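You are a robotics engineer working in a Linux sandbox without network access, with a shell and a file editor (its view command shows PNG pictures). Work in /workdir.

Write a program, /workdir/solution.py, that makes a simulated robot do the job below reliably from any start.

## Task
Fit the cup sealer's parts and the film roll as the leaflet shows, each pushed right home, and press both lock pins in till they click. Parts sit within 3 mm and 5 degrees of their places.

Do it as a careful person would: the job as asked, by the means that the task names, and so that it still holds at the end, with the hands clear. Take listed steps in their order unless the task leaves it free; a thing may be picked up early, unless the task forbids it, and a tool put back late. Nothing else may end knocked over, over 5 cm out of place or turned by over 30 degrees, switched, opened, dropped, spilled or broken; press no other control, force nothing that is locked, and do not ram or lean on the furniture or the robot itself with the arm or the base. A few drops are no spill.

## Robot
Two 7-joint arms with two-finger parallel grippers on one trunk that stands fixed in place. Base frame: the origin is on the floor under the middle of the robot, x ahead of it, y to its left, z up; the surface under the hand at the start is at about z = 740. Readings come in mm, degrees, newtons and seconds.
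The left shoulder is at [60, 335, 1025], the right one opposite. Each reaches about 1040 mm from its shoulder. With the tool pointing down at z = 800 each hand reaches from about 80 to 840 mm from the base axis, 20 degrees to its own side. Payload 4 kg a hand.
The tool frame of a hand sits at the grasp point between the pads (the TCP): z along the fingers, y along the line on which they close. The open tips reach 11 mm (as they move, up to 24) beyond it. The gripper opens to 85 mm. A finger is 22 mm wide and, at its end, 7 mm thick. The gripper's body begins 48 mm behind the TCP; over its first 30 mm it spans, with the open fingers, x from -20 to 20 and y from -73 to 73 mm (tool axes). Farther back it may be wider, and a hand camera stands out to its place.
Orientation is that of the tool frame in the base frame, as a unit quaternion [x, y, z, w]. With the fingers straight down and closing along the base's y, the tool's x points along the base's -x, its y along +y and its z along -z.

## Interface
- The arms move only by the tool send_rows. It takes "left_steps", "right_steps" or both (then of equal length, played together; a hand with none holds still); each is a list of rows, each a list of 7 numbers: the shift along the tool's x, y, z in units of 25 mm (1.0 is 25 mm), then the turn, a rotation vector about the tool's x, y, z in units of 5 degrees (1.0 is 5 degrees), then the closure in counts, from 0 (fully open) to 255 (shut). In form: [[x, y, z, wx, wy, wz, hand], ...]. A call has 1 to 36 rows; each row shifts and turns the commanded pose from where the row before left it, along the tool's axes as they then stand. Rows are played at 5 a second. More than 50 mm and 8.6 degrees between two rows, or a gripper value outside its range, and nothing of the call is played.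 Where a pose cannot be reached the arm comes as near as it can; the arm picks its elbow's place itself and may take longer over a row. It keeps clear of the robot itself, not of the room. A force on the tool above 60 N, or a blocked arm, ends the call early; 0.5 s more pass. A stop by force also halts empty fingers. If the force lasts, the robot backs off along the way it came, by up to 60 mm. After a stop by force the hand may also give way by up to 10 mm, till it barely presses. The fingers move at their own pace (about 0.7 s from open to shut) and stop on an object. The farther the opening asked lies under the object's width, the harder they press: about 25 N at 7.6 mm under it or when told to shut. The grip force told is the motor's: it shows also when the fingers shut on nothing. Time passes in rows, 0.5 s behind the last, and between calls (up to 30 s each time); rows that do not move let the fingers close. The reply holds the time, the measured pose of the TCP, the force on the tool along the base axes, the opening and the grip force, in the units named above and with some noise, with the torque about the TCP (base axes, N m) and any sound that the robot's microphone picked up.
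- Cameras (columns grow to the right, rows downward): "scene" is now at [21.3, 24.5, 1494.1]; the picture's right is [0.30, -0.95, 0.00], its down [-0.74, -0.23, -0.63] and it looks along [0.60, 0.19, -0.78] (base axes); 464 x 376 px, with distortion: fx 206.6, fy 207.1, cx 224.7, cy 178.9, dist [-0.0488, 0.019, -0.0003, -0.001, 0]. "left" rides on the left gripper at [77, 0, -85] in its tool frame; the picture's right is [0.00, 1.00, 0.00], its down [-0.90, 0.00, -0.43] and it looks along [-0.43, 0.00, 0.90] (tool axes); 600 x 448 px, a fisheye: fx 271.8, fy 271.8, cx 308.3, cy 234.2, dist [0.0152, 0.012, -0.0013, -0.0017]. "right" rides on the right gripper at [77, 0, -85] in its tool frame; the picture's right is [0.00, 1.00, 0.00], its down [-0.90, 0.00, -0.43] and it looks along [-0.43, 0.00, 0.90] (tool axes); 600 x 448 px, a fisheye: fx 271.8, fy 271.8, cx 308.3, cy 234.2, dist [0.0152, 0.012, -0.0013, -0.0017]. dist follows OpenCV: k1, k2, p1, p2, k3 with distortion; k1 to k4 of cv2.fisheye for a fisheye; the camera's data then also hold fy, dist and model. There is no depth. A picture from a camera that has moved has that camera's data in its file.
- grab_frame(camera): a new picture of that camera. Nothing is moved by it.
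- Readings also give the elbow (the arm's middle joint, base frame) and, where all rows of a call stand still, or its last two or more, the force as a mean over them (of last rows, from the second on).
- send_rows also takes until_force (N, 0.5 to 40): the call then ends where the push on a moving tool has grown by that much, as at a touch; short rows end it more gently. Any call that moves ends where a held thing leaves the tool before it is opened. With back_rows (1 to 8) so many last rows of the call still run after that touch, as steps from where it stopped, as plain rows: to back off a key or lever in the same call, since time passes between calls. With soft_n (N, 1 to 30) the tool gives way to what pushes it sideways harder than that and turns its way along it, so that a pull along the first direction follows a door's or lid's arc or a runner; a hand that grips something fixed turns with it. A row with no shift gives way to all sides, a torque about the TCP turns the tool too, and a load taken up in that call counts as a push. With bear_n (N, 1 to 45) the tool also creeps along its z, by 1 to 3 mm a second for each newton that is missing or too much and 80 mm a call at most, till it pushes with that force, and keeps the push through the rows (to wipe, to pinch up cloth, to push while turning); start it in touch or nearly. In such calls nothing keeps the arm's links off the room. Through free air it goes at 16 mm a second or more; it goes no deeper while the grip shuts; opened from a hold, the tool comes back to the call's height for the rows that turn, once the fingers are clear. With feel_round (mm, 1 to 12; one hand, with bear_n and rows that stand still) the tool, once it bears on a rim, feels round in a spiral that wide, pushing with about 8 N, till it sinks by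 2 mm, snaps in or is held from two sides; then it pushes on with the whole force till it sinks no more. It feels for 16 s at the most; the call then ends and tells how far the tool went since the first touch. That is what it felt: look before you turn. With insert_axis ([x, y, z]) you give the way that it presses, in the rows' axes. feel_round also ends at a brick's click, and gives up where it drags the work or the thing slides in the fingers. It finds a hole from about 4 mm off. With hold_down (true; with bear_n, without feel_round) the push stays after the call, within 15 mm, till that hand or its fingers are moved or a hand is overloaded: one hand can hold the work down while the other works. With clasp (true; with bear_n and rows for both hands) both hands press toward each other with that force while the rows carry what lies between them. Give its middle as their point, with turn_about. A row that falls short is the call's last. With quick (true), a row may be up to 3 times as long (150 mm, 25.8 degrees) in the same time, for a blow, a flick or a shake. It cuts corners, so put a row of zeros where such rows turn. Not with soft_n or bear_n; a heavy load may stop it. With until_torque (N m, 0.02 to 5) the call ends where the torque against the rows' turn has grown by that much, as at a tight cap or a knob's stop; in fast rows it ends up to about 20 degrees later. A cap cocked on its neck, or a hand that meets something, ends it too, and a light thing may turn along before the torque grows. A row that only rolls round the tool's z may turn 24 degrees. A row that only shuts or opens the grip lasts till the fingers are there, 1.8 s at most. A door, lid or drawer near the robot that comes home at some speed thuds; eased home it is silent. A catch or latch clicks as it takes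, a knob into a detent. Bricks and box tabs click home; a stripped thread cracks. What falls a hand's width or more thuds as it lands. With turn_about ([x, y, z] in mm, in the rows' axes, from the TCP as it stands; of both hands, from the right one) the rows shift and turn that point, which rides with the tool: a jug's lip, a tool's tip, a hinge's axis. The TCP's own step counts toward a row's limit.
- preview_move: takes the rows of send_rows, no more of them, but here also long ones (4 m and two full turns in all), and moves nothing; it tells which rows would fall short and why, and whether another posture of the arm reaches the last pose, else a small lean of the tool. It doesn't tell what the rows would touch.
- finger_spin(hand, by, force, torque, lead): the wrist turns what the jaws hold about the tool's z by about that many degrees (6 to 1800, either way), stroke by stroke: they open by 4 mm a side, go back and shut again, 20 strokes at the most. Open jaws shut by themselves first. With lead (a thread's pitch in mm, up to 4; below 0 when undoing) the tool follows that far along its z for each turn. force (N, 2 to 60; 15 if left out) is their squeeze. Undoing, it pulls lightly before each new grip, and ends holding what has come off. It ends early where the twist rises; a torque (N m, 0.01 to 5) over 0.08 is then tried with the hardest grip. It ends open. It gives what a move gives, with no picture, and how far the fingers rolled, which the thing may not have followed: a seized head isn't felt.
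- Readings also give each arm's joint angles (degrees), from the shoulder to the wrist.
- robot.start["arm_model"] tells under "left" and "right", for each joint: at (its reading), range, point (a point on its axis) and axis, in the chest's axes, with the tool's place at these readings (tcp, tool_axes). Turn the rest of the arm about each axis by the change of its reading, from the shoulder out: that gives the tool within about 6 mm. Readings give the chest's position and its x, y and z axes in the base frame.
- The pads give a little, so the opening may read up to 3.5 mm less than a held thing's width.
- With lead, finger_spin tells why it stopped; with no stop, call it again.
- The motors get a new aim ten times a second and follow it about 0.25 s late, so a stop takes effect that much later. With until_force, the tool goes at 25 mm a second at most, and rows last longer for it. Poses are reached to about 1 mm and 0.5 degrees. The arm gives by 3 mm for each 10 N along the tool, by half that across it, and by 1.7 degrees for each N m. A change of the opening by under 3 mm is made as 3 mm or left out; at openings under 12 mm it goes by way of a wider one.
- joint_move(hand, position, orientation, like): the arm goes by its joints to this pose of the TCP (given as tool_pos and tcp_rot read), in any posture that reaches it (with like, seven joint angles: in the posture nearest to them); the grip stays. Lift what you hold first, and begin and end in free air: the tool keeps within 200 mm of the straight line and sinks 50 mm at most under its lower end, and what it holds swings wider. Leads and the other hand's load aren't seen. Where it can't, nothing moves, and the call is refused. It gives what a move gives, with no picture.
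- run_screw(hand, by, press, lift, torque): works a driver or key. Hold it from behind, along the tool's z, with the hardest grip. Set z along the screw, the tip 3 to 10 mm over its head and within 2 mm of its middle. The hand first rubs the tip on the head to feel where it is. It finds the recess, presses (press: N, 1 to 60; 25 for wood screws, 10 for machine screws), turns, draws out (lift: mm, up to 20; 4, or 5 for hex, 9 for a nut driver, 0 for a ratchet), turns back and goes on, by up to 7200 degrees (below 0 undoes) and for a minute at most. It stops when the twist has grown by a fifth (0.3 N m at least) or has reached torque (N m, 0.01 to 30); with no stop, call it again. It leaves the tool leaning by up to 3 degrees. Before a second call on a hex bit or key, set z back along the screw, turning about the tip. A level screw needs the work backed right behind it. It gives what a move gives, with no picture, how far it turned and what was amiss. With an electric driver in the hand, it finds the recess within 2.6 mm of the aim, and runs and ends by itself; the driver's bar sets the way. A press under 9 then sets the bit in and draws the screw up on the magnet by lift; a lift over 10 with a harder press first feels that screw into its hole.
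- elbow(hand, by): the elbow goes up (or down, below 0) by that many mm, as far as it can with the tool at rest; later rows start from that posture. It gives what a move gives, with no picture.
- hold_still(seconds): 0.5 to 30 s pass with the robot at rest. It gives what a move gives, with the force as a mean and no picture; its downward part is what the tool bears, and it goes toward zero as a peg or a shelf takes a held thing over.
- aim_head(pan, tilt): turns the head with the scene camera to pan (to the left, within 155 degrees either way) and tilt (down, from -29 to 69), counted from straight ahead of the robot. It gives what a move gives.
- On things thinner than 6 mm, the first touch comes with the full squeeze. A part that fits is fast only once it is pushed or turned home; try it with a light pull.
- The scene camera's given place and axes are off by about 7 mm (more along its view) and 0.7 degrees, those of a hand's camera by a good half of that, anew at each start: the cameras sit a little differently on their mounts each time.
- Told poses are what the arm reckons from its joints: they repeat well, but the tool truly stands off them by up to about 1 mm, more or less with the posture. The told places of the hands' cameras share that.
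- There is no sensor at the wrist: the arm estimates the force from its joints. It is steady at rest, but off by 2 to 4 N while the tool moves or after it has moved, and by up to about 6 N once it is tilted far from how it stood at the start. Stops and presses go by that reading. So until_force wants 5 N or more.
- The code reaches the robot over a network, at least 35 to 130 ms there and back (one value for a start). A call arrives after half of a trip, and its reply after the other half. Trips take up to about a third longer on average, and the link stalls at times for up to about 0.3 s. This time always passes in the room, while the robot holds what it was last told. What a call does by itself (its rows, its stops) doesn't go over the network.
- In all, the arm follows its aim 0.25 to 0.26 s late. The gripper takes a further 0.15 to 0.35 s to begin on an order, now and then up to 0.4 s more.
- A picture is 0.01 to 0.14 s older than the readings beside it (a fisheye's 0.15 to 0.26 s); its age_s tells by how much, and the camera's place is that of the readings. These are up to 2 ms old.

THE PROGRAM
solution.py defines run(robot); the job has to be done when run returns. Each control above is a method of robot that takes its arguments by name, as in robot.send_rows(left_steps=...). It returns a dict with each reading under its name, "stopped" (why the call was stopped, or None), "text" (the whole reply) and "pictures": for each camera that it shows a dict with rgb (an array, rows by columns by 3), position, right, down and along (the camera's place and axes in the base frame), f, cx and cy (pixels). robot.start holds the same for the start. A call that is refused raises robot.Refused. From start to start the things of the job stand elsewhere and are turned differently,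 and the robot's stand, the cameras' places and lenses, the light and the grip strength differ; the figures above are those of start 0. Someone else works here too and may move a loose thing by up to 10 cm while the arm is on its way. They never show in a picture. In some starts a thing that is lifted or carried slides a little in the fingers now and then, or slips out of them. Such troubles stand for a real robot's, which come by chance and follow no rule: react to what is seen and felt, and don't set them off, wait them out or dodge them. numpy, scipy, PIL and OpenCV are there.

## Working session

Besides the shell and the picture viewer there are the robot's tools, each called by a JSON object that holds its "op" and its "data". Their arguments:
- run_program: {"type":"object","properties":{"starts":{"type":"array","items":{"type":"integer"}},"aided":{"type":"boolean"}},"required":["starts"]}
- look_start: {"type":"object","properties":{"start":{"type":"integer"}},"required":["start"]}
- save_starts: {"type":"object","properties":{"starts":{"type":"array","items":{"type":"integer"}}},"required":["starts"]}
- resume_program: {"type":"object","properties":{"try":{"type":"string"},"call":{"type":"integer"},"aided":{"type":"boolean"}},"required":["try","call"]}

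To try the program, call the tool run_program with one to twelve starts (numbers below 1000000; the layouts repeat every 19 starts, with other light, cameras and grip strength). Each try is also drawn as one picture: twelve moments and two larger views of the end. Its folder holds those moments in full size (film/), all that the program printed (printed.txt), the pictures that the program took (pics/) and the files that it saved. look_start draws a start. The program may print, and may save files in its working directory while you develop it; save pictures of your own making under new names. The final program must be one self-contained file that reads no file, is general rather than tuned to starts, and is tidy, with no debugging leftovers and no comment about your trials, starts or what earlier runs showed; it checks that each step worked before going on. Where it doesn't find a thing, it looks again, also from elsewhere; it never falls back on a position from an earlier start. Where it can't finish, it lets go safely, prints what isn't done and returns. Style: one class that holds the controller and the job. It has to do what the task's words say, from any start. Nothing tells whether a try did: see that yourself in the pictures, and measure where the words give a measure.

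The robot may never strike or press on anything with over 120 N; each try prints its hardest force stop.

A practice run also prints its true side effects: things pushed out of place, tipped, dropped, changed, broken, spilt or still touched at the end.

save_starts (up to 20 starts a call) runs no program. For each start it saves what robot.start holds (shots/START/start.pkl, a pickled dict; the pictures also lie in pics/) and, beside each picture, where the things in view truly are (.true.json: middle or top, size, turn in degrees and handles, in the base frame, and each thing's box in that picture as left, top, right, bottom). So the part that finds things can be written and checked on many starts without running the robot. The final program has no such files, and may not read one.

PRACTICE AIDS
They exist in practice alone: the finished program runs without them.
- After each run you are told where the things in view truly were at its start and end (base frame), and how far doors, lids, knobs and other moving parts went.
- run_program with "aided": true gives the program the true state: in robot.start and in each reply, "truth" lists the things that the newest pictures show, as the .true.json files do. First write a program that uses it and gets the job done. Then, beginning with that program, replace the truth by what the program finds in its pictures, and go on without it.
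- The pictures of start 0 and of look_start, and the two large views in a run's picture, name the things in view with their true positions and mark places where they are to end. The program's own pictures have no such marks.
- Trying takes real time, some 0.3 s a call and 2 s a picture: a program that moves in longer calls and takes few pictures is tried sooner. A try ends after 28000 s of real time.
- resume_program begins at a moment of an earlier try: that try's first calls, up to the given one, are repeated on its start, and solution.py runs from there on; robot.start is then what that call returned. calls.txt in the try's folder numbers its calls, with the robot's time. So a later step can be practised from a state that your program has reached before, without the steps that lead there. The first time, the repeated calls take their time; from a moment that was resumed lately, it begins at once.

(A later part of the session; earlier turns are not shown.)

```bash
cd /workdir/dev; cat p3_models.py p4_job.py
```

```text
# ---------------------------------------------------------------- the sealer and its parts

# The sealer's frame: on the table under its middle, x to the right as seen from its front, y to its back.
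SPINDLE_X, SPINDLE_Z, SPINDLE_TIP, COLLAR_Y, PIN_Y = 118.0, 240.0, -58.0, 120.0, -40.0
AXLE_X, AXLE_Z, AXLE_TIP, PLATE_Y = 82.0, 156.0, -20.0, 126.0
HOLDER_Y, HOLDER_Z, BASE_Z, RAIL_Z, STOP_Y = -72.0, 138.0, 16.0, 24.0, -14.0
SEALER = [
    box((-110, 110), (-140, 140), (4.7, BASE_Z), RED, 2), box((-110, 110), (-140, 140), (0, 4)),
    box((-150, 150), (PLATE_Y, 140), (141, 280), RED, 2), box((-100.5, 100.5), (PLATE_Y, 140), (BASE_Z, 141), RED, 2),
    box((-51.8, 51.8), (5.7, 124.5), (185.8, 300), RED, 3), box((-43.3, 43.3), (5.3, 5.5), (194.7, 290.7), PALE),
    tube(65.9, (128, HOLDER_Z), 50, PALE, at=(0, HOLDER_Y, 0)), box((-66, 66), (-21, PLATE_Y), (128, HOLDER_Z)),
    box((-65, 65), (-2, PLATE_Y), (BASE_Z, 128)), tube(46, (174, 186), at=(0, 64, 0)),
    tube(13, (-8, 5), axis=1, at=(-10, 0, 240)), box((-14, 14), (65, 108), (300, 315)),
    box((-7, 7), (35, 75), (315, 355)), box((-13, 13), (-8, 48), (335, 398)),
    box((-57, 57), (STOP_Y, -10), (RAIL_Z - 1, RAIL_Z), PALE),
] + [solid for side in (-1, 1) for solid in (
    tube(7.9, (SPINDLE_TIP + 3, COLLAR_Y), 0, ANY, 1, (side * SPINDLE_X, 0, SPINDLE_Z)),
    tube(18, (COLLAR_Y, PLATE_Y), 0, (-1, 0.5, 0.2), 1, (side * SPINDLE_X, 0, SPINDLE_Z)),
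    tube(3.9, (AXLE_TIP + 2.5, PLATE_Y), 0, ANY, 1, (side * AXLE_X, 0, AXLE_Z)),
    box((side * 57.5, side * 61.5), (-132, -2), (RAIL_Z - 1, RAIL_Z), PALE),
    box((side * 50, side * 66), (-58, -21), (128, HOLDER_Z)))]

# A part's frame: under its middle as it stands upright; the pan's handle is at -y, the inner disc has ribs along x.
PARTS = {
    "pan": [box((-56, 56), (-38, 74), (0, 18), DARK, 1.2), box((-19.9, 19.9), (-74, -38), (4, 17), DARK, 1)],
    "ring": [tube(48.5, (0, 10), 45), tube(58, (10, 14), 46, ANY, creases=True), tube(50, (14, 22), 45, ANY, creases=True)],
    "roller": [tube(8.9, (0, 135), 5, ANY, creases=True)],
    "inner disc": [tube(57.8, (0, 5), 8.5, DARK), tube(14, (74.8, 75), 8.5, ANY, creases=True), tube(14, (5, 75), 8.5),
                   tube(36.5, (5, 63), 14), tube(29, (63, 74), 14)],
    "roll": [tube(47.8, (0, 130), 41, ANY), tube(40.8, (129.8, 130.1), 37.8, ANY, creases=True),
             tube(41, (0, 129.8), 37.8, ANY, creases=True)],
    "outer disc": [tube(36.5, (0, 26), 8.5), tube(58, (26, 31), 8.5, BLUE), tube(13, (31, 43), 8.5, BLUE, creases=True)],
    "spool": [tube(40, (0, 4.8), 8.5, YELLOW), tube(22, (4.8, 137), 8.5, YELLOW),
              tube(13, (137, 153), 8.5, YELLOW, creases=True)],
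    "pin": [tube(2.4, (0, 19), 0, ANY), tube(4.2, (19, 30), 0, ANY), tube(8, (30, 45), 0, ORANGE)],
}

# The leaflet's frame: the middle of its foot, y along the foot, z up along its face.
LEAFLET = [box((0, 2), (-210, 210), (0, 297), ANY), box((2, 25), (-210, 210), (0, 297))]
SHAPES = {**PARTS, "sealer": SEALER, "leaflet": LEAFLET}

# A point of each coloured thing that shows its tint; the roll's is the brown inside of its core.
BADGES = {"sealer": (RED, (0, 64, 300)), "pan": (DARK, (0, 18, 10)), "inner disc": (DARK, (0, 0, 40)),
          "roll": (ORANGE, (0, 0, 125)), "outer disc": (BLUE, (35, 0, 31)), "spool": (YELLOW, (0, 0, 90)),
          "pin": (ORANGE, (0, 0, 38))}


def lying(height, slope=0.0):
    """A round part on its side, its foot's middle at that height and its top sloping down."""
    return [turn(Z, a) @ shift(z=height) @ turn(Y, 90 + slope) for a in range(0, 360, 15)]


# How things stand as a rule, and how they may lie when they have fallen over.
STANDING = {**{kind: [pose()] for kind in PARTS}, "pan": [turn(Z, a) for a in range(0, 360, 8)],
            "sealer": [turn(Z, a) for a in range(0, 360, 10)],
            "leaflet": [turn(Z, a) @ turn(Y, 27) for a in range(-30, 31, 5)]}
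FALLEN = {"pan": [], "ring": [], "roller": lying(8.9), "inner disc": lying(54.7, 19), "roll": lying(47.8),
          "outer disc": [], "spool": lying(39.6, 7.7), "pin": lying(8)}

# The leaflet's steps: the part, its place in the sealer's frame, the way out of there, how far it slides on
# what takes it, the ways in by which it may come (offsets from its place, the last straight before it), and
# how far short of its place it may be let go, to be pushed from there.
Step = namedtuple("Step", "name kind home out travel ways shorts")


def on_shaft(name, kind, x, y, z, tip, shorts=(0,)):
    return Step(name, kind, shift(x, y, z) @ turn(X, 90), -Y, y - tip, [[(0, tip - y - 35, 0), (0, tip - y - 7, 0)]], shorts)


STEPS = [
    Step("drip pan", "pan", shift(0, STOP_Y - 74, BASE_Z), -Y, 25,
         [[start, (0, y, 16), (0, y, 1)] for y in (-25, -9) for start in ((0, -140, 35), (-135, y, 35), (135, y, 35))], (0, 25, 50)),
    Step("cup ring", "ring", shift(0, HOLDER_Y, HOLDER_Z - 10), Z, 10, [[(0, -35, 45), (0, 0, 35), (0, 0, 17)]], (0,)),
    on_shaft("left guide roller", "roller", -AXLE_X, PLATE_Y, AXLE_Z, AXLE_TIP, (0, 40)),
    on_shaft("right guide roller", "roller", AXLE_X, PLATE_Y, AXLE_Z, AXLE_TIP, (0, 40)),
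    on_shaft("inner reel disc", "inner disc", -SPINDLE_X, COLLAR_Y, SPINDLE_Z, SPINDLE_TIP, (0, 45, 90)),
    on_shaft("film roll", "roll", -SPINDLE_X, COLLAR_Y - 5, SPINDLE_Z, SPINDLE_TIP, (0, 12, 25)),
    on_shaft("outer reel disc", "outer disc", -SPINDLE_X, COLLAR_Y - 109, SPINDLE_Z, SPINDLE_TIP, (0, 20)),
    on_shaft("take-up spool", "spool", SPINDLE_X, COLLAR_Y, SPINDLE_Z, SPINDLE_TIP, (0, 40)),
] + [Step(name, "pin", shift(x, PIN_Y, SPINDLE_Z - 13.5), Z, 21.5, [[(0, -25, 62), (0, 0, 42), (0, 0, 26.5)]], (0,))
     for name, x in (("left lock pin", -SPINDLE_X), ("right lock pin", SPINDLE_X))]


def approaches(step):
    """A step's ways in, each with how far short the part is let go and how little that is liked."""
    for short in step.shorts:
        for way in np.array(step.ways, float):
            yield way + step.out * max(short - step.out @ way[-1], 0), short, 20 * (short > 0) + short / 5


# The tool's pose in a part's frame, the part's width there, the opening to come with, and how little it is liked.
Grasp = namedtuple("Grasp", "pose width opening cost")


def slack_grip(grasp):
    """The opening with which the fingers let go."""
    return (grasp.width + grasp.opening) / 2


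def grasps_at(place, span, width, margin, tilts, deep=24):
    """Grasps along the y of a place, the pads' tips covering a span of its z; tilts maps leans to their costs."""
    pad = np.array([(x, 0, finger_tip(width) - d) for x in np.linspace(-11, 11, 12) for d in np.linspace(0, deep, 13)])
    found = []
    for tilt, cost in tilts.items():
        for flip in (0, 180):
            lean = turn(Y, tilt) @ turn(X, 180) @ turn(Z, flip)
            x, _, z = carry(lean, pad).T
            lift = span[0] - z.min()
            found.append(Grasp(place @ shift(-x[z + lift <= span[1]].mean(), 0, lift) @ lean, width, width + margin, cost))
    return found


def rib_pinch(tilts):
    """Grasps on the inner disc's rib, the pads clear of its hub."""
    found = grasps_at(pose(), (46, 70), 4, 16, tilts)
    corners = np.array([(x, 0, finger_tip(4)) for x in (-11, 11)])
    return [g._replace(pose=shift(16.5 - carry(g.pose, corners)[:, 0].min()) @ g.pose) for g in found]


def sidelong(grasps):
    """Dislikes the grasps in which the hand's camera looks along the part and so can't see it lean."""
    slants = [angle(carry(grasp.pose, CAMERA_MOUNT[:3, 3]) - grasp.pose[:3, 3], Z) for grasp in grasps]
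    return [grasp._replace(cost=grasp.cost + 2 * max(40 - slant, 0)) for grasp, slant in zip(grasps, slants) if slant > 18]


GRASPS = {
    "pan": grasps_at(shift(y=-58) @ turn(Z, -90), (2.5, 17), 40, 20, {-10: 15, 0: 10, 12: 5, 18: 0, 25: 0, 35: 0, 45: 10})
    + [grasp for side in (-1, 1) for grasp in grasps_at(shift(side * 36, -36.5), (5, 18), 3, 14, {side * 35: 40, side * 50: 45})],
    "ring": grasps_at(shift(y=46.8), (15, 22), 6.4, 17, {0: 0, 12: 10, -12: 10}),
    "roller": sidelong(grasps_at(pose(), (113, 135), 17.7, 18, {10: 5, 20: 0, 30: 0, 40: 0, 65: 10}, 20)),
    "inner disc": rib_pinch({15: 5, 30: 0, 45: 0, 60: 10}) + grasps_at(pose(), (34, 63), 75, 10, {60: 15, 75: 15}),
    "roll": grasps_at(shift(y=41.2), (100, 130), 13.2, 28, {t: abs(t) / 3 for t in (-35, -25, -15, 15, 25, 35)}, 37),
    "outer disc": grasps_at(pose(), (32, 43), 26, 20, {0: 0, 15: 3, 30: 10, 45: 25}),
    "spool": grasps_at(pose(), (100, 135), 44, 22, {30: 10, 45: 0, 60: 0, 75: 10}, 30),
    "pin": grasps_at(pose(), (30, 45), 16, 20, {0: 0, 15: 0, 30: 5, 45: 15})
    + grasps_at(pose(), (29, 45), 16, 14, {60: 30, 75: 40, 90: 50}, 10),
}
SPINS = {kind: range(0, 360, {"pan": 360, "inner disc": 60}.get(kind, 20)) for kind in PARTS}
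FIT_SPINS = {kind: range(0, 360, {"pan": 360, "roller": 10}.get(kind, 15)) for kind in PARTS}


def pushes_at(place, top, opening, tilts):
    """Like grasps, but with the tips, which stay at that opening, set on the face at the top of a place's z."""
    return grasps_at(place, (top, top + 1), opening, 0, {tilt: abs(tilt) / 3 for tilt in tilts})


PUSHES = {
    "pan": pushes_at(shift(z=13) @ turn(Z, 90) @ turn(Y, -90), 74, 0, (50, 60, 70)),
    "ring": pushes_at(pose(), 22, 85, (0, 15)),
    "roller": pushes_at(pose(), 135, 12.6, (15, 25, 35, 45)),
    "inner disc": pushes_at(pose(), 75, 21, (20, 35, 50, 65)),
    "roll": pushes_at(pose(), 130, 78, (0, 20, 35, 50, 65)),
    "outer disc": pushes_at(pose(), 31, 50, (0, 15, 30, 45)),
    "spool": pushes_at(pose(), 137, 31, (0, 15, 30, 45)),
    "pin": pushes_at(pose(), 45, 0, (0, 12, 25)),
}
HOOKS = pushes_at(pose(), 0, 0, (0, 12))

# The wide open fingers in the tool's frame: their pads show how a hand's camera sits.
OPEN_FINGERS = [solid for side in (-1, 1) for solid in (
    box((-9.15, 10.1), (side * 41.9, side * 50.15), (-28, 8.95), DARK), box((-8, 8), (side * 49, side * 56), (-30, 2)),
    box((-19, 19), (side * 35, side * 75), (-60, -30)))]


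def lowest(kind, T):
    """The height of a part's lowest point."""
    balls = balls_of(PARTS[kind])
    flat = abs(T[2, 2]) > 0.9
    return min(carry(T, [s.middle + side * s.half[2] * Z for s in PARTS[kind] for side in (-1, 1)])[:, 2]) if flat \
        else min(carry(T, balls[:, :3])[:, 2] - balls[:, 3])


# ---------------------------------------------------------------- the controller and the job

TABLE = ((190, 930), (-620, 640))
ROBOT_BODY = [tube(35, (700, 1600), at=(-70, 0, 0))] + [tube(55, (700, 1090), at=(60, y, 0)) for y in (-335, 335)]
HIGH = 1215.0  # hands at this height clear all that stands on the table
LIFT_OFF = 18.0  # how far the opened fingers draw back along a part's z before they are clear of it
SLIDE_PUSH, PIN_PUSH = 8.0, 26.0  # newtons; a sideways push much over the first shifts the sealer
OVERVIEWS = ((390, 350), (300, 160), (450, 520), (500, 240))
Plan = namedtuple("Plan", "cost thing hand grasp spin posture")


class SealerAssembly:
    """Finds the sealer and its parts, plans the arms' moves among them, and fits one part after the other."""

    def __init__(self, robot):
        self.robot, self.now = robot, robot.start
        chest = pose(self.now["chest position"], np.transpose(self.now["chest axes"]))
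        self.arms = {hand: arm_from(self.now["arm_model"][hand], chest) for hand in HANDS}
        self.closure = dict.fromkeys(HANDS, 0)
        self.parked = {hand: self.joints(hand) for hand in HANDS}
        self.first_views = {camera: self.view_at(camera, taken) for camera, taken in self.now["pictures"].items()}
        self.mounts = {camera: pose() for camera in HANDS + ("scene",)}  # from the cameras' told poses to their true ones
        self.held = dict.fromkeys(HANDS)  # a thing with its pose in the tool's frame
        self.sealer = None
        self.sealer_state = "known"  # or "doubtful" when it may have been shifted, or "checked" after a new look
        self.sealer_turned = self.clicked = False
        self.unseen = []  # the space in which things may stand that are not found yet
        self.fixtures = []
        self.loose = []
        self.fitted = {}  # for a step's name, its part with its pose in the sealer's frame
        self.random = np.random.default_rng(0)

    # ---- readings and plain moves

    def joints(self, hand):
        return np.array(self.now[hand + "_joint angles"], float)

    def tool(self, hand):
        return pose(self.now[hand + "_tool_pos"], Rotation.from_quat(self.now[hand + "_tcp_rot"]).as_matrix())

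    def opening(self, hand):
        return float(np.clip(self.now[hand + "_opening"], 0, 85.4))

    def force(self, hand):
        return np.array(self.now[hand + "_contact_force"], float)

    def call(self, control, **arguments):
        self.now = getattr(self.robot, control)(**arguments)
        self.clicked |= any(sound in str(self.now.get("heard")) for sound in ("snap", "click"))
        for hand, held in self.held.items():
            if held and self.opening(hand) < max(held.width - 5, 0.45 * held.width):
                self.held[hand] = None
                raise RuntimeError(f"the {held.kind} slipped out of the {hand} hand")
        return self.now["stopped"]

    def play(self, hand, poses, **options):
        """Leads the tool through the poses, a row for each; tells why it was stopped, if it was."""
        chain_of_poses = [self.tool(hand)] + list(poses)
        rows = [[*(untwist(inverse(A) @ B) / (25, 25, 25, 5, 5, 5)).tolist(), self.closure[hand]]
                for A, B in zip(chain_of_poses, chain_of_poses[1:])]
        for i in range(0, len(rows), 36):
            if self.call("send_rows", **{hand + "_steps": rows[i:i + 36]}, **options):
                return self.now["stopped"]
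        return None

    def glide(self, hand, goal, step=18.0, **options):
        return self.play(hand, line(self.tool(hand), goal, step, step / 3), **options)

    def nudge(self, hand, offset, step=10.0, **options):
        return self.glide(hand, pose(offset) @ self.tool(hand), step, **options)

    def settle_at(self, hand, goal):
        """Goes to a pose that should lie in free air, and takes up what the arm falls short of it."""
        stops = 0
        for _ in range(4):
            miss = untwist(inverse(self.tool(hand)) @ goal)
            if np.linalg.norm(miss[:3]) < 0.25 and np.linalg.norm(miss[3:]) < 0.15:
                return
            stops += bool(self.glide(hand, goal, 6, until_force=9))
            if stops > 1:
                raise RuntimeError(f"the {hand} hand met something on its way")

    def set_grip(self, hand, opening):
        self.closure[hand] = int(np.clip(round(255 * (1 - opening / 85.4)), 0, 255))
        self.play(hand, [self.tool(hand)])

    # ---- what is in the way

    def bodies(self, without=None):
        """All that stands on the table, as solids with their poses."""
        things = [(PARTS[thing.kind], thing.pose) for thing in self.loose if thing is not without]
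        return self.fixtures + things + self.machine(without)

    def machine(self, without=None):
        if self.sealer is None:
            return []
        return [(SEALER, self.sealer)] + [(PARTS[part.kind], self.sealer @ part.pose)
                                          for part in self.fitted.values() if part is not without]

    def robot_bodies(self, hand, parked=False):
        """The robot's stand and the arm that is not this hand's, where it is or where it parks."""
        other = HANDS[hand == "left"]
        points, _, T = (a[0] for a in joint_frames(self.arms[other], self.parked[other] if parked else self.joints(other)))
        limbs = ((points[1], points[3], 60), (points[3], points[5], 55), (points[5], points[6], 55),
                 (points[6], T[:3, 3] + 10 * T[:3, 2], 95))
        return [(ROBOT_BODY, pose())] + [([tube(r, (-35, np.linalg.norm(b - a) + 20))], aimed(a, b - a, unit((3, 8, 1))))
                                         for a, b, r in limbs]

    def arm_room(self, hand, q, parked=False):
        """The room that postures leave between the arm's links, the things, the table and the robot itself."""
        points, _, T = joint_frames(self.arms[hand], q)
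        links, wrist = link_balls(points), carry_balls(T, WRIST_BALLS)
        room = np.minimum(clearance(links, self.bodies() + self.unseen), (links[..., 2] - links[..., 3]).min(1) - TABLE_Z - 15)
        outer = np.concatenate([links[:, 10:], wrist], 1)
        robot = self.robot_bodies(hand, parked)
        room = np.minimum(room, clearance(np.concatenate([links[:, 3:10], outer], 1), robot, 50) - 10)
        upper, outer = links[:, :5, None], outer[:, None, 6:]
        own = np.linalg.norm(upper[..., :3] - outer[..., :3], axis=-1) - upper[..., 3] - outer[..., 3]
        return np.minimum(room, own.min((1, 2)) - 10)

    def tool_room(self, balls, poses, bodies, floor=TABLE_Z + 10):
        if not len(poses):
            return np.zeros(poses.shape[:-2])
        balls = carry_balls(poses.reshape(-1, 4, 4), balls)
        room = np.minimum(clearance(balls, bodies), (balls[..., 2] - balls[..., 3]).min(1) - floor)
        return room.reshape(poses.shape[:-2])

    def room(self, hand, q):
        """The room that postures leave round the arm, the hand and what it holds."""
        balls, held = hand_balls(self.opening(hand)), self.held[hand]
        if held:
            balls = np.vstack([balls, carry_balls(held.pose[None], balls_of(PARTS[held.kind]))[0]])
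        T = joint_frames(self.arms[hand], q)[2]
        room = self.tool_room(balls, T, self.bodies() + self.unseen + self.robot_bodies(hand), TABLE_Z)
        return np.minimum(room, self.arm_room(hand, q))

    # ---- planning the arms' moves

    def postures_for(self, hand, paths):
        """For paths of the tool (n, m, 4, 4): the best posture to begin each in, and its cost (inf for none)."""
        arm = self.arms[hand]
        best, costs = np.zeros((len(paths), 7)), np.full(len(paths), np.inf)
        if not len(paths):
            return best, costs
        index, first = postures(arm, paths[:, 0])
        q, room, spare = first, np.full(len(first), 40.0), np.full(len(first), 15.0)
        for k in range(paths.shape[1]):
            if not len(q):
                return best, costs
            q, miss = follow(arm, q, paths[index, k])
            room, spare = np.minimum(room, self.arm_room(hand, q, True)), np.minimum(spare, slack(arm, q))
            keep = (miss < 3) & (room > 10) & (spare > 0) & (np.abs(q[:, 3]) > 20) & (np.abs(q - first).max(1) < 70)
            index, first, q, room, spare = (a[keep] for a in (index, first, q, room, spare))
        cost = (np.abs(first - self.joints(hand)) @ (0.08, 0.08, 0.07, 0.05, 0.05, 0.05, 0.06) + 0.8 * (40 - room)
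                + (15 - spare) + 0.04 * (1450 - joint_frames(arm, q)[0][:, 3, 2]))
        for i in np.argsort(-cost):
            best[index[i]], costs[index[i]] = first[i], cost[i]
        return best, costs

    def route(self, hand, goal, margin):
        """Postures by which the arm gets to a posture, straight from one to the next; None if none are found."""
        arm, ends = self.arms[hand], np.array([self.joints(hand), goal])
        end_room = self.room(hand, ends)

        def free(q):
            need = (end_room - 2 + 0.7 * np.abs(q[:, None] - ends).max(2)).min(1)
            return self.room(hand, q) >= np.minimum(need, margin)

        def clear(a, b):
            """Which straight legs are free, tried at ever finer spacing."""
            good, length = np.ones(len(a), bool), np.abs(b - a).max(1)
            for parts in 2 ** np.arange(1, 9):
                i = np.flatnonzero(good & (length > parts))
                if len(i):
                    q = a[i, None] + (np.arange(1, parts, 2) / parts)[:, None] * (b - a)[i, None]
                    good[i] = free(q.reshape(-1, 7)).reshape(len(i), -1).all(1)
            return good

        def apart(a, b):
            return np.linalg.norm((a[:, None] - b) * (1, 1, 0.8, 0.8, 0.6, 0.6, 0.4), axis=2)

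        ways, tried = [[[end]] for end in ends], set()
        for _ in range(10):
            tips = [np.array([way[-1] for way in tree]) for tree in ways]
            spent = [np.array([sum(apart(a[None], b[None])[0, 0] + 10 for a, b in zip(way, way[1:])) for way in tree])
                     for tree in ways]
            total = spent[0][:, None] + spent[1] + 1.5 * apart(*tips)
            pairs = [p for p in zip(*np.unravel_index(np.argsort(total, None), total.shape)) if p not in tried][:150]
            tried.update(pairs)
            for few in (np.array(pairs[k:k + 25]) for k in range(0, len(pairs), 25)):
                for i, j in few[clear(tips[0][few[:, 0]], tips[1][few[:, 1]])][:1]:
                    return (ways[0][i] + ways[1][j][::-1])[1:]
            for tree, own, far in zip(ways, tips, tips[::-1]):
                parents = self.random.integers(len(own), size=48)
                q = own[parents]
                offsets = self.random.normal(0, 45, (24, 3)) + (-10, 0, 70)
                goals = np.array([pose(offset) for offset in offsets]) @ joint_frames(arm, q[:24])[2]
                toward = far[self.random.integers(len(far), size=24)] - q[24:]
                q = np.vstack([follow(arm, q[:24], goals, 3)[0],
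                               q[24:] + toward * self.random.random((24, 7)) * 0.6 + self.random.normal(0, 10, (24, 7))])
                keep = np.flatnonzero((slack(arm, q) > -4) & (np.abs(q[:, 3]) > 15) & (self.room(hand, q) > margin + 5))
                tree += [tree[parents[i]] + [q[i]] for i in keep[clear(own[parents[keep]], q[keep])]]
        return None

    def travel(self, hand, goal):
        """Takes the arm to a posture round all that is in the way; tells whether it got there."""
        for _ in range(3):
            way = self.route(hand, goal, 20) or self.route(hand, goal, 10)
            if way is None:
                return False
            if all(self.swing(hand, q) for q in way):
                return True
        return False

    def swing(self, hand, goal):
        start = self.joints(hand)
        for q in np.linspace(start, goal, int(np.abs(goal - start).max() / 60) + 2)[1:]:
            T = joint_frames(self.arms[hand], q)[2][0]
            try:
                self.call("joint_move", hand=hand, position=T[:3, 3].tolist(), like=q.tolist(),
                          orientation=Rotation.from_matrix(T[:3, :3]).as_quat().tolist())
            except self.robot.Refused:
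                return False
            if self.now["stopped"] or np.abs(self.joints(hand) - q).max() > 15:
                return False
        return True

    def reach_any(self, hand, goals, costs=0.0):
        """Takes the tool to the best of the poses that it can get to."""
        goals = np.array(goals)
        bodies = self.bodies() + self.unseen + self.robot_bodies(hand)
        free = self.tool_room(hand_balls(self.opening(hand)), goals, bodies) > 25
        q, cost = self.postures_for(hand, goals[free][:, None])
        cost = cost + np.broadcast_to(costs, len(goals))[free]
        return any(np.isfinite(cost[i]) and self.travel(hand, q[i]) for i in np.argsort(cost)[:3])

    def park(self, hand):
        """Takes a hand up and out to its side."""
        side = 1 if hand == "left" else -1
        if side * self.tool(hand)[1, 3] < 480 or self.tool(hand)[2, 3] < HIGH - 20:
            goals = [aimed((x, side * y, HIGH), -Z, heading(a)) for x, y in ((330, 560), (420, 520)) for a in range(0, 360, 45)]
            if not self.reach_any(hand, goals):
                raise RuntimeError(f"the {hand} hand finds no way out to the side")
        self.parked[hand] = self.joints(hand)

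    # ---- looking

    def picture(self, camera):
        self.call("hold_still", seconds=0.5)
        return self.view_at(camera, self.robot.grab_frame(camera=camera)["pictures"][camera])

    def view_at(self, camera, taken):
        balls = []
        for hand in HANDS:
            near = np.vstack([finger_balls(self.opening(hand)), PALM_BALLS]) + (0, 0, 0, 2)
            balls.append(carry_balls(self.tool(hand)[None], near if hand == camera else np.vstack([near, WRIST_BALLS]))[0])
            balls.append(link_balls(joint_frames(self.arms[hand], self.joints(hand))[0])[0, :16 if hand == camera else 20])
        return view_of(camera, taken, np.vstack(balls), self.tool(camera)[:3, 3] if camera in HANDS else None)

    def eye(self, view):
        return view.pose @ self.mounts[view.camera]

    def view_from(self, hand, target, way, distance, rolls=range(0, 360, 45)):
        """A picture of a point, taken from about that way and distance; None if the hand can't get there."""
        goals, costs = [], []
        across = unit(cross(way, Z) + 1e-3 * X)
        for lean, cost in ((0, 0), (0.25 * Z, 15), (0.25 * across, 20), (-0.25 * across, 20), (0.6 * Z, 35)):
            for roll in rolls:
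                back = unit(unit(way) + lean)
                goals.append(aimed(target + distance * back, -back, across) @ turn(Z, roll) @ turn(X, -12)
                             @ inverse(CAMERA_MOUNT))
                costs.append(cost)
        return self.picture(hand) if self.reach_any(hand, goals, costs) else None
```

```bash
cd /workdir/dev; cat p5_find.py p6_fit.py
```

```text
    def overview(self, spot):
        """A picture of the table by each hand, from high above a spot on its side."""
        views = []
        for hand, side in zip(HANDS, (1, -1)):
            goals = [aimed((spot[0] - back, side * spot[1], HIGH), heading(0, rise), -X) for back in (0, 60) for rise in (-80, -90)]
            if self.reach_any(hand, goals, (0, 15, 20, 30)):
                views.append(self.picture(hand))
            self.park(hand)
        return views

    # ---- finding things

    def survey(self):
        """Finds the sealer, the leaflet and the parts, and measures how the hands' cameras sit."""
        views, spots = [self.first_views[hand] for hand in HANDS], list(OVERVIEWS)
        self.unseen = [([box(*TABLE, (TABLE_Z, HIGH - 70))], pose())]
        for hand in HANDS:
            self.nudge(hand, Z * max(HIGH - self.tool(hand)[2, 3], 0), 20)
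        while spots and not self.fixtures:
            views += self.overview(spots.pop(0))
            if self.sealer is None:
                self.find_sealer(views)
            if self.sealer is not None:
                self.fixtures = [(LEAFLET, found.pose) for found in self.find("leaflet", views, STANDING["leaflet"], 10)[:1]]
        if self.sealer is None:
            raise RuntimeError("the sealer is not to be seen")
        self.unseen = [([box(*TABLE, (TABLE_Z, TABLE_Z + 155))], pose())]
        self.sealer, self.mounts, _ = self.fit_mounts(views + self.circle_sealer(), self.sealer)
        self.unseen = []
        self.look_for_missing(views, spots)

    def look_for_missing(self, views, spots):
        """Seeks the missing parts in the pictures, and in more pictures from the spots as long as some are missing."""
        for spot in [None] * bool(views) + list(spots):
            if self.missing():
                views = views[-2 if spot else 0:] + (self.overview(spot) if spot else [])
                self.find_parts(views)

    def sealer_guesses(self, views):
        poses = scan(views, [self.eye(view) for view in views], SEALER, BADGES["sealer"], STANDING["sealer"],
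                     grid((280, 850), (-400, 400), TABLE_Z, 12), 12)
        return distinct(poses, 3, 25, 40)

    def find_sealer(self, views):
        fits = [self.fit_mounts(views, T) for T in self.sealer_guesses(views + [self.first_views["scene"]])]
        if fits and max(fit[2] for fit in fits) > 0.45:
            self.sealer, self.mounts, _ = max(fits, key=lambda fit: fit[2])

    def fit_sealer(self, views, guess, sigma, reaches, load=()):
        sights = [Sight(v, SEALER, lambda x, v=v: (self.eye(v), guess @ twist(x)), self.machine()[1:] + list(load)) for v in views]
        return fit_outlines(sights, sigma, reaches)

    def find_sealer_again(self):
        for hand in HANDS:
            self.park(hand)
        views = self.overview(OVERVIEWS[1]) + self.overview(OVERVIEWS[0])
        fits = [(self.fit_sealer(views, T, (12, 12, 0.01, 0.01, 0.01, 5), (14, 12, 8, 5, 3, 2)), T)
                for T in [self.sealer] + self.sealer_guesses(views)]
        fit, guess = max(fits, key=lambda one: agreement(one[0]))
        if agreement(fit) < 0.4:
            raise RuntimeError("the sealer is not to be seen")
        self.sealer, self.sealer_state = guess @ twist(fit.x), "checked"

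    def circle_sealer(self):
        """Near pictures of the sealer by each hand, from several sides and with the camera turned various ways."""
        views, middle = [], carry(self.sealer, (0, -10, 170))
        front = np.clip(np.degrees(np.arctan2(-self.sealer[1, 1], -self.sealer[0, 1])) % 360, 120, 240)
        for hand, side in zip(HANDS, (1, -1)):
            for azimuth, rise, distance, rolls in ((front - 30 * side, 65, 330, range(0, 360, 45)), (front, 45, 300, (90, 270)),
                                                   (front - 60 * side, 30, 280, (0, 180))):
                views.append(self.view_from(hand, middle, heading(azimuth, rise), distance, rolls))
            self.park(hand)
        return [view for view in views if view]

    def fit_mounts(self, views, sealer):
        """The sealer's pose and the cameras' mounts that fit pictures taken with open fingers, and how well."""
        def mount(x, camera):
            return twist(x[6:12] if camera == "left" else x[12:18])

        sights = [Sight(v, SEALER, lambda x, v=v: (v.pose @ mount(x, v.camera), sealer @ twist(x[:6])), ()) for v in views]
        sigma = [12, 12, 2, 0.03, 0.03, 5] + 2 * [4, 4, 4, 0.5, 0.5, 0.5]
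        fit = fit_outlines(sights, sigma, (14, 12, 8, 5, 3))
        sights += [Sight(v._replace(balls=v.balls[:0]), OPEN_FINGERS,
                         lambda x, v=v: (CAMERA_MOUNT @ mount(x, v.camera), pose()), ()) for v in views]
        fit = fit_outlines(sights, sigma, (8, 5, 3, 2, 2), fit.x)
        mounts = {**self.mounts, **{hand: mount(fit.x, hand) for hand in HANDS}}
        return sealer @ twist(fit.x[:6]), mounts, agreement(fit, slice(len(views)))

    def missing(self):
        """The kinds of the parts whose whereabouts are not known, once for each part."""
        kinds = [step.kind for step in STEPS]
        for thing in self.loose + list(self.fitted.values()) + [held for held in self.held.values() if held]:
            kinds.remove(thing.kind)
        return kinds

    def find_parts(self, views, area=TABLE):
        """Adds the missing parts that the pictures show to the loose ones; the plainest are sought first."""
        for kind in ("spool", "outer disc", "pan", "inner disc", "pin", "roll", "ring", "roller"):
            found, step = [], 3 if kind in ("pin", "roller") else 4
            for attitudes in (STANDING[kind], FALLEN[kind]):
                if attitudes and sum(thing.clear > 0.6 for thing in found) < self.missing().count(kind):
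                    found += self.find(kind, views, attitudes, step, area)
            for thing in sorted(found, key=lambda thing: -thing.clear):
                if kind in self.missing() and not self.overlaps(thing):
                    self.loose.append(thing)

    def overlaps(self, thing):
        twin = any(np.linalg.norm((other.pose - thing.pose)[:3, 3]) < 14 for other in self.loose if other.kind == thing.kind)
        return twin or self.tool_room(balls_of(SHAPES[thing.kind]), thing.pose[None], self.bodies(), 0)[0] < -5

    def find(self, kind, views, attitudes, step, area=TABLE):
        """The things of a kind that the pictures show in one of the attitudes, the clearest first."""
        places = grid(*area, TABLE_Z + 3, step)
        places = places[clearance(np.insert(places + 8 * Z, 3, 0, 1)[:, None], self.bodies()) > 0]
        poses = scan(views, [self.eye(view) for view in views], SHAPES[kind], BADGES.get(kind), attitudes, places, step)
        found = []
        for T in distinct([T for T in poses[:60] if not self.overlaps(SimpleNamespace(kind=kind, pose=T))], 6, 14, 45):
            thing = SimpleNamespace(kind=kind, pose=T)
            thing.pose, fit = self.refine(thing, views, (6, 4, 3, 2))
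            thing.clear = agreement(fit)
            if thing.clear > (0.3 if kind == "pin" else 0.4 if kind in BADGES else 0.5):
                found.append(thing)
        found.sort(key=lambda thing: -thing.clear)
        return [a for i, a in enumerate(found) if all(np.linalg.norm(a.pose[:3, 3] - b.pose[:3, 3]) > 12 for b in found[:i])]

    def refine(self, thing, views, reaches, drop=0.0, height_sigma=2.5, tilt_sigma=0.4):
        """Fits a thing that rests on the table, lowered by drop, to the pictures; gives its pose and the fit."""
        def place(x):
            return pose(thing.pose[:3, 3] - drop * Z) @ twist(x) @ pose(axes=thing.pose[:3, :3])

        others = self.bodies(thing)
        sights = [Sight(v, SHAPES[thing.kind], lambda x, v=v: (self.eye(v), place(x)), others) for v in views]
        turns = thing.kind == "pan" or thing.pose[2, 2] < 0.95
        fit = fit_outlines(sights, (8, 8, height_sigma, tilt_sigma, tilt_sigma, 6 if turns else 0.01), reaches)
        T = place(fit.x)
        if thing.kind == "inner disc" and not turns:
            T = T @ turn(Z, rib_turn(views, [self.eye(view) for view in views], T))
        return T, fit

    # ---- keeping track of things

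    def track(self, thing, views, before):
        """Measures a loose thing anew and gives how clearly the last picture shows it.

        If that is much less clearly than before, the thing counts as missing."""
        floor = lowest(thing.kind, thing.pose)
        tries = [(self.refine(thing, views, (14, 8, 5, 3, 2), floor - level, 0.5, 0.2), 0.015 * abs(floor - level))
                 for level in (TABLE_Z, TABLE_Z + TRAY_FLOOR)]
        if thing.kind != "roller" or thing.pose[2, 2] < 0.9:
            tries.append((self.refine(thing, views, (14, 8, 5, 3, 2), 0, 2, 2), 0.15))
        T, fit = max(tries, key=lambda one: agreement(one[0][1]) - one[1])[0]
        if agreement(fit, -1) < max(0.28, 0.5 * before) and fit.points[-1] > 12:
            self.forget(thing)
            raise RuntimeError(f"the {thing.kind} is no longer where it was seen")
        thing.pose = T
        return agreement(fit, -1)

    def forget(self, thing):
        self.loose = [other for other in self.loose if other is not thing]

    def track_sealer(self, views, load=()):
        """Measures the sealer anew, for pushes may shift it; gives its pose as these pictures' arm reckons it."""
        fit = self.fit_sealer(views, self.sealer, (0.6, 0.6, 0.4, 0.05, 0.05, 0.12), (6, 4, 3, 2), load)
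        if agreement(fit) < 0.55 and self.sealer_state != "checked":
            self.sealer_state = "doubtful"
            raise RuntimeError("the sealer may have been shifted")
        seen = self.sealer @ twist(fit.x)
        self.sealer = self.sealer @ twist(fit.x * (1, 1, 0, 0, 0, 1))
        return seen

    def track_held(self, hand, view):
        return False

    # ---- planning a step

    def pick_paths(self, thing, grasp):
        """The tool's ways down to a thing for each of its turns, and the room that the hand has on them."""
        ends = np.array([thing.pose @ turn(Z, spin) @ grasp.pose for spin in SPINS[thing.kind]])
        paths = np.array([shift(z=z) @ ends for z in (100, 70, 40, 20, 0)]).swapaxes(0, 1)
        floor = lowest(thing.kind, thing.pose)
        room = np.minimum(self.tool_room(finger_balls(grasp.opening), paths, self.bodies(thing), floor - 12),
                          self.tool_room(BODY_BALLS, paths, self.bodies())).min(1)
        return paths, np.where(self.tool_room(finger_balls(grasp.width), ends, [], floor) > 0, room, -1)

    def fit_paths(self, step, way, short, grip, opening, part=None):
        """The tool's ways to a part's place and off it again for each of its turns, and the room on them."""
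        end = way[-1] + step.out * (short - step.out @ way[-1])
        corners = [pose(offset) for offset in (*way, end, end + LIFT_OFF * step.home[:3, 2])]
        places = self.sealer @ np.array(corners[:1] + [T for A, B in zip(corners, corners[1:]) for T in line(A, B, 30)]) @ step.home
        paths = np.array([places @ turn(Z, spin) @ grip for spin in FIT_SPINS[step.kind]])
        bodies = self.bodies(part)
        beside = bodies[:-len(self.machine(part))]
        room = np.full(len(paths), self.tool_room(balls_of(PARTS[step.kind]), places, beside, 0).min())
        for k in range(len(places) - 1, -1, -1):
            left = room > 5
            room[left] = np.min([room[left], self.tool_room(BODY_BALLS, paths[left, k], bodies),
                                 self.tool_room(finger_balls(opening), paths[left, k], bodies) + 3], 0)
        return paths, room

    def best_of(self, hand, groups):
        """For groups of paths with their room: each group's best path as its cost, its index and its posture."""
        paths, room = (np.concatenate(a) for a in zip(*groups))
        free = room > 5
        q, cost = np.zeros((len(paths), 7)), np.full(len(paths), np.inf)
        q[free], cost[free] = self.postures_for(hand, paths[free])
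        cost = (cost + 3 * np.maximum(16 - room, 0)).reshape(len(groups), -1)
        return [(c.min(), c.argmin(), qs[c.argmin()]) for c, qs in zip(cost, q.reshape(len(groups), -1, 7))]

    def plans(self, step):
        """The ways in which a hand can pick one of the loose parts for a step and then fit it, best first."""
        things, grasps = [thing for thing in self.loose if thing.kind == step.kind], GRASPS[step.kind]
        picks, found = [], []
        for thing in things:
            paths = [self.pick_paths(thing, grasp) for grasp in grasps]
            picks += [(i, Plan(grasps[i].cost + cost, thing, hand, grasps[i], SPINS[step.kind][k], q))
                      for hand in HANDS for i, (cost, k, q) in enumerate(self.best_of(hand, paths)) if np.isfinite(cost)]
        for way, short, extra in approaches(step):
            paths = {i: self.fit_paths(step, way, short, grasps[i].pose, slack_grip(grasps[i]), things[0] if len(things) == 1 else None)
                     for i in {i for i, _ in picks}}
            for hand in {plan.hand for _, plan in picks}:
                tried = sorted({i for i, plan in picks if plan.hand == hand})
                costs = {i: best[0] + extra for i, best in zip(tried, self.best_of(hand, [paths[i] for i in tried]))}
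                found += [plan._replace(cost=plan.cost + costs[i]) for i, plan in picks
                          if plan.hand == hand and np.isfinite(costs[i])]
            if found and min(plan.cost for plan in found) < 90:
                break
        return sorted(found, key=lambda plan: plan.cost)

    # ---- handling a part

    def pick(self, plan):
        """Goes down to a loose part, watching it on the way, grips it and lifts it."""
        thing, hand, grasp = plan.thing, plan.hand, plan.grasp
        self.park(HANDS[hand == "left"])
        self.set_grip(hand, grasp.opening)
        if not self.travel(hand, plan.posture):
            raise RuntimeError(f"the {hand} hand finds no way to the {thing.kind}")
        above, views, clear = self.tool(hand), [], 0
        try:
            for height in (45, 14, 0):
                views.append(self.picture(hand))
                clear = self.track(thing, views[-2:], clear)
                goal = thing.pose @ turn(Z, plan.spin) @ grasp.pose
                change = untwist(inverse(above) @ shift(z=100) @ goal)
                if np.linalg.norm(change[:3]) > 14 or np.linalg.norm(change[3:]) > 8:
                    raise RuntimeError(f"the {thing.kind} stands otherwise than planned for")
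                self.settle_at(hand, shift(z=height) @ goal)
            self.set_grip(hand, 0)
            self.forget(thing)
            if not max(grasp.width - 4, 0.5 * grasp.width) < self.opening(hand) < grasp.width + 4:
                self.set_grip(hand, grasp.opening)
                raise RuntimeError(f"the fingers did not close on the {thing.kind} as they should")
            self.held[hand] = SimpleNamespace(kind=thing.kind, width=self.opening(hand), grasp=grasp, pose=inverse(grasp.pose),
                                              origin=thing.pose @ turn(Z, plan.spin), posture=plan.posture)
            self.held[hand].first_view = self.picture(hand)
        finally:
            self.nudge(hand, 40 * Z, 8)
            self.nudge(hand, Z * max(above[2, 3] - self.tool(hand)[2, 3], 0), 15)
        self.track_held(hand, self.picture(hand))

    def let_go(self, hand, away):
        held, self.held[hand] = self.held[hand], None
        self.set_grip(hand, slack_grip(held.grasp))
        self.nudge(hand, LIFT_OFF * away, 5)

    def put_back(self, hand):
        """Sets the held part down where it was taken from."""
        held = self.held[hand]
        if not self.travel(hand, held.posture):
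            raise RuntimeError(f"the {hand} hand finds no way to put the {held.kind} back")
        above, goal = self.tool(hand), held.origin @ inverse(held.pose)
        self.settle_at(hand, shift(z=45) @ goal)
        self.press(hand, goal, Z, -8, 2, 6)
        self.loose.append(SimpleNamespace(kind=held.kind, pose=self.tool(hand) @ held.pose))
        self.let_go(hand, Z)
        self.glide(hand, above, 12)

    def place(self, hand, step):
        """Brings the held part before its place, lines it up by sight, slides it on and lets go.

        Tells whether it was felt to come home."""
        held, options = self.held[hand], []
        for way, short, extra in approaches(step):
            cost, i, q = self.best_of(hand, [self.fit_paths(step, way, short, inverse(held.pose), slack_grip(held.grasp))])[0]
            options.append((cost + extra, way, short, FIT_SPINS[step.kind][i], q))
        for cost, way, short, spin, posture in sorted(options, key=lambda option: option[0]):
            if np.isfinite(cost) and self.travel(hand, posture):
                break
        else:
            raise RuntimeError(f"the {hand} hand finds no way to the place of the {step.name}")
        sealer, views, trail = self.sealer, [], [self.tool(hand)]
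        free = way[:-1] if step.kind == "pan" else way

        def goal(offset):
            return sealer @ pose(offset) @ step.home @ turn(Z, spin) @ inverse(held.pose)

        try:
            for offset in (*free[1:], free[-1]):
                view = self.picture(hand)
                if self.track_held(hand, view):
                    raise RuntimeError(f"the {held.kind} has slid in the fingers")
                views.append(view)
                sealer = self.track_sealer(views[-2:], [(PARTS[held.kind], T @ held.pose) for T in trail[-2:]])
                self.settle_at(hand, goal(offset))
                trail.append(self.tool(hand))
            home, out = goal((0, 0, 0)), sealer[:3, :3] @ step.out
            if step.kind == "pan":
                self.enter(hand, goal(way[-1] * (1, 1, 0)), Z, RAIL_Z - BASE_Z)
                self.press(hand, goal(way[-1] * (1, 1, 0)), Z, -4, 1, 5)
                self.nudge(hand, 0.7 * Z)
            else:
                self.enter(hand, home, out, step.travel)
            felt = self.slide_home(hand, step, home, out, short)
            left = self.short_of(hand, home, out) * (not felt)
            if left < -8 or (left > step.travel - 8 and step.kind != "pan"):
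                raise RuntimeError(f"the {step.kind} does not go in as it should")
            self.fitted[step.name] = SimpleNamespace(kind=step.kind, pose=pose(max(left, 0) * step.out) @ step.home)
            self.let_go(hand, sealer[:3, :3] @ step.home[:3, 2])
            trail = [goal(way[0])]
            return felt
        finally:
            for T in trail[::-1]:
                self.glide(hand, T, 12)

    def short_of(self, hand, home, out):
        return (self.tool(hand)[:3, 3] - home[:3, 3]) @ out

    def press(self, hand, home, out, short, pace, limit):
        """Moves against the way out till the tool is so far short of home; tells whether a force stopped it first."""
        left = self.short_of(hand, home, out) - short
        return left > 0.5 and bool(self.nudge(hand, -left * out, pace, until_force=limit))

    def enter(self, hand, home, out, rim):
        """Gets the held part past the rim that lies so far short of home, feeling round on it if need be."""
        if all(self.press(hand, home, out, rim - 7, pace, 6) and self.short_of(hand, home, out) > rim - 5 for pace in (1.5, 1)):
            axis = (-out @ self.tool(hand)[:3, :3]).tolist()
            self.play(hand, [self.tool(hand)] * 3, bear_n=7, feel_round=2.5 if self.held[hand].kind == "pin" else 4, insert_axis=axis)
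            stuck = self.short_of(hand, home, out) > rim - 5
            self.nudge(hand, 2.5 * out)
            if stuck:
                raise RuntimeError(f"the {self.held[hand].kind} does not find its way in")

    def slide_home(self, hand, step, home, out, short=0):
        """Drives a part on till it is so far short of its place; with none, tells whether it was felt to stop there."""
        firm = PIN_PUSH if step.kind == "pin" else SLIDE_PUSH
        for pace in (4, 2, 2):
            if not self.press(hand, home, out, max(short, 6), pace, firm):
                break
        if short or self.short_of(hand, home, out) > 9:
            return False
        for _ in range(2):
            stopped = self.press(hand, home, out, -6 - firm, 1.3, firm)
            if step.kind == "pin" and self.clicked:
                return True
            if not stopped or self.short_of(hand, home, out) < 2.5:
                return stopped and self.short_of(hand, home, out) > -4
        return False

    def bring_hand(self, groups, grasps):
        """Brings a hand to the start of the best path in some groups, one for each grasp; gives its choices, or None."""
        options = [(cost + grasp.cost + 30 * (self.tool(hand)[2, 3] > HIGH - 20), hand, grasp, i, q) for hand in HANDS
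                   for grasp, (cost, i, q) in zip(grasps, self.best_of(hand, groups)) if np.isfinite(cost)]
        for _, hand, grasp, i, posture in sorted(options, key=lambda option: option[0])[:3]:
            self.park(HANDS[hand == "left"])
            self.set_grip(hand, grasp.opening)
            if self.travel(hand, posture):
                return hand, grasp, i
        return None

    def push(self, step):
        """Pushes a part home with the finger tips; tells whether it was felt home, or None if no hand gets at it."""
        part, pushes = self.fitted[step.name], PUSHES[step.kind]
        for run_up in (30, 10):
            start = step.out * (max((part.pose - step.home)[:3, 3] @ step.out, step.travel - pushes[0].pose[2, 3] + 15) + run_up)
            chosen = self.bring_hand([self.fit_paths(step, [start], 0, push.pose, push.opening, part) for push in pushes], pushes)
            if chosen:
                break
        else:
            return None
        hand, push, spin = chosen[0], chosen[1], FIT_SPINS[step.kind][chosen[2]]
        sealer = self.track_sealer([self.picture(hand)])
        home, out = sealer @ step.home @ turn(Z, spin) @ push.pose, sealer[:3, :3] @ step.out
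        before = pose(sealer[:3, :3] @ start) @ home
        self.settle_at(hand, before)
        try:
            felt, left = self.slide_home(hand, step, home, out), self.short_of(hand, home, out)
            part.pose = pose(max(left, 0) * (not felt) * step.out) @ step.home
            if left < -8:
                del self.fitted[step.name]
                raise RuntimeError(f"the {step.kind} is not on the sealer")
            return felt
        finally:
            self.glide(hand, before, 10)

    def make_room(self):
        """If the leaflet stands before the spindles, draws the sealer's front a little toward the robot by its ring holder."""
        lanes = [chain((x, SPINDLE_TIP, SPINDLE_Z), (x, SPINDLE_TIP - 300, SPINDLE_Z), 5) for x in (-SPINDLE_X, SPINDLE_X)]
        if self.sealer_turned or clearance(carry_balls(self.sealer[None], np.vstack(lanes)), self.fixtures, 100)[0] > 75:
            return
        side = -np.sign(self.sealer[0, 0])
        corners = [self.sealer @ shift(side * x, HOLDER_Y, HOLDER_Z + z) for x, z in ((0, 35), (0, -16), (30, -16), (95, -16))]
        groups = []
        for hook in HOOKS:
            paths = np.array([[corner @ turn(Z, spin) @ hook.pose for corner in corners] for spin in range(0, 360, 30)])
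            groups.append((paths, self.tool_room(hand_balls(0), paths[:, :3], self.bodies()).min(1) + 5))
        chosen = self.bring_hand(groups, HOOKS)
        if chosen:
            hand, start = chosen[0], self.tool(chosen[0])
            self.settle_at(hand, shift(z=-51) @ start)
            self.sealer_turned, self.sealer_state = True, "doubtful"
            self.nudge(hand, (corners[3] - corners[1])[:3, 3], 3, until_force=25)
            self.nudge(hand, (corners[1] - corners[2])[:3, 3], 6)
            self.nudge(hand, 75 * Z)
            self.sealer = self.sealer @ shift(y=150) @ turn(Z, 13 * side) @ shift(y=-150)
            self.find_sealer_again()

    # ---- the job

    def seat(self, step, felt):
        """Sees to it that a part is right home; one on a shaft may have followed the fingers as they let go."""
        if felt and (step.kind in ("pan", "ring", "pin")):
            return
        pushed = self.push(step)
        if not (felt if pushed is None else pushed):
            raise RuntimeError("it is not right home")

    def complete(self, step):
        """Does a step, taking it up again after troubles; tells whether it is done."""
        tried, setbacks, felt = [], 0, False
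        self.sealer_state, self.clicked = "known", False
        for _ in range(8):
            try:
                if self.sealer_state == "doubtful":
                    self.find_sealer_again()
                hand = next((hand for hand in HANDS if self.held[hand]), None)
                if hand and setbacks > 1:
                    self.put_back(hand)
                    hand = None
                if step.name not in self.fitted:
                    if hand is None:
                        if step.kind == "ring":
                            self.make_room()
                        self.look_for_missing([], OVERVIEWS)
                        plans = self.plans(step)
                        if not plans:
                            raise RuntimeError("no hand finds a way to pick it and fit it")
                        plan = min(plans, key=lambda p: p.cost + 15 * tried.count((p.hand, id(p.grasp))))
                        hand, setbacks = plan.hand, 0
                        tried.append((hand, id(plan.grasp)))
                        self.pick(plan)
                    setbacks += 1
                    felt = self.place(hand, step)
                self.seat(step, felt)
                return True
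            except RuntimeError as trouble:
                print(f"{step.name}: {trouble}")
        return False

    def run(self):
        to_do = list(STEPS)
        try:
            self.survey()
            while to_do and self.complete(to_do[0]):
                to_do.pop(0)
            for hand in HANDS:
                if self.held[hand]:
                    self.put_back(hand)
            for hand in HANDS:
                self.park(hand)
        except RuntimeError as trouble:
            print(trouble)
        print("Not done: " + ", ".join(step.name for step in to_do) if to_do else "All parts are fitted.")


def run(robot):
    SealerAssembly(robot).run()
```

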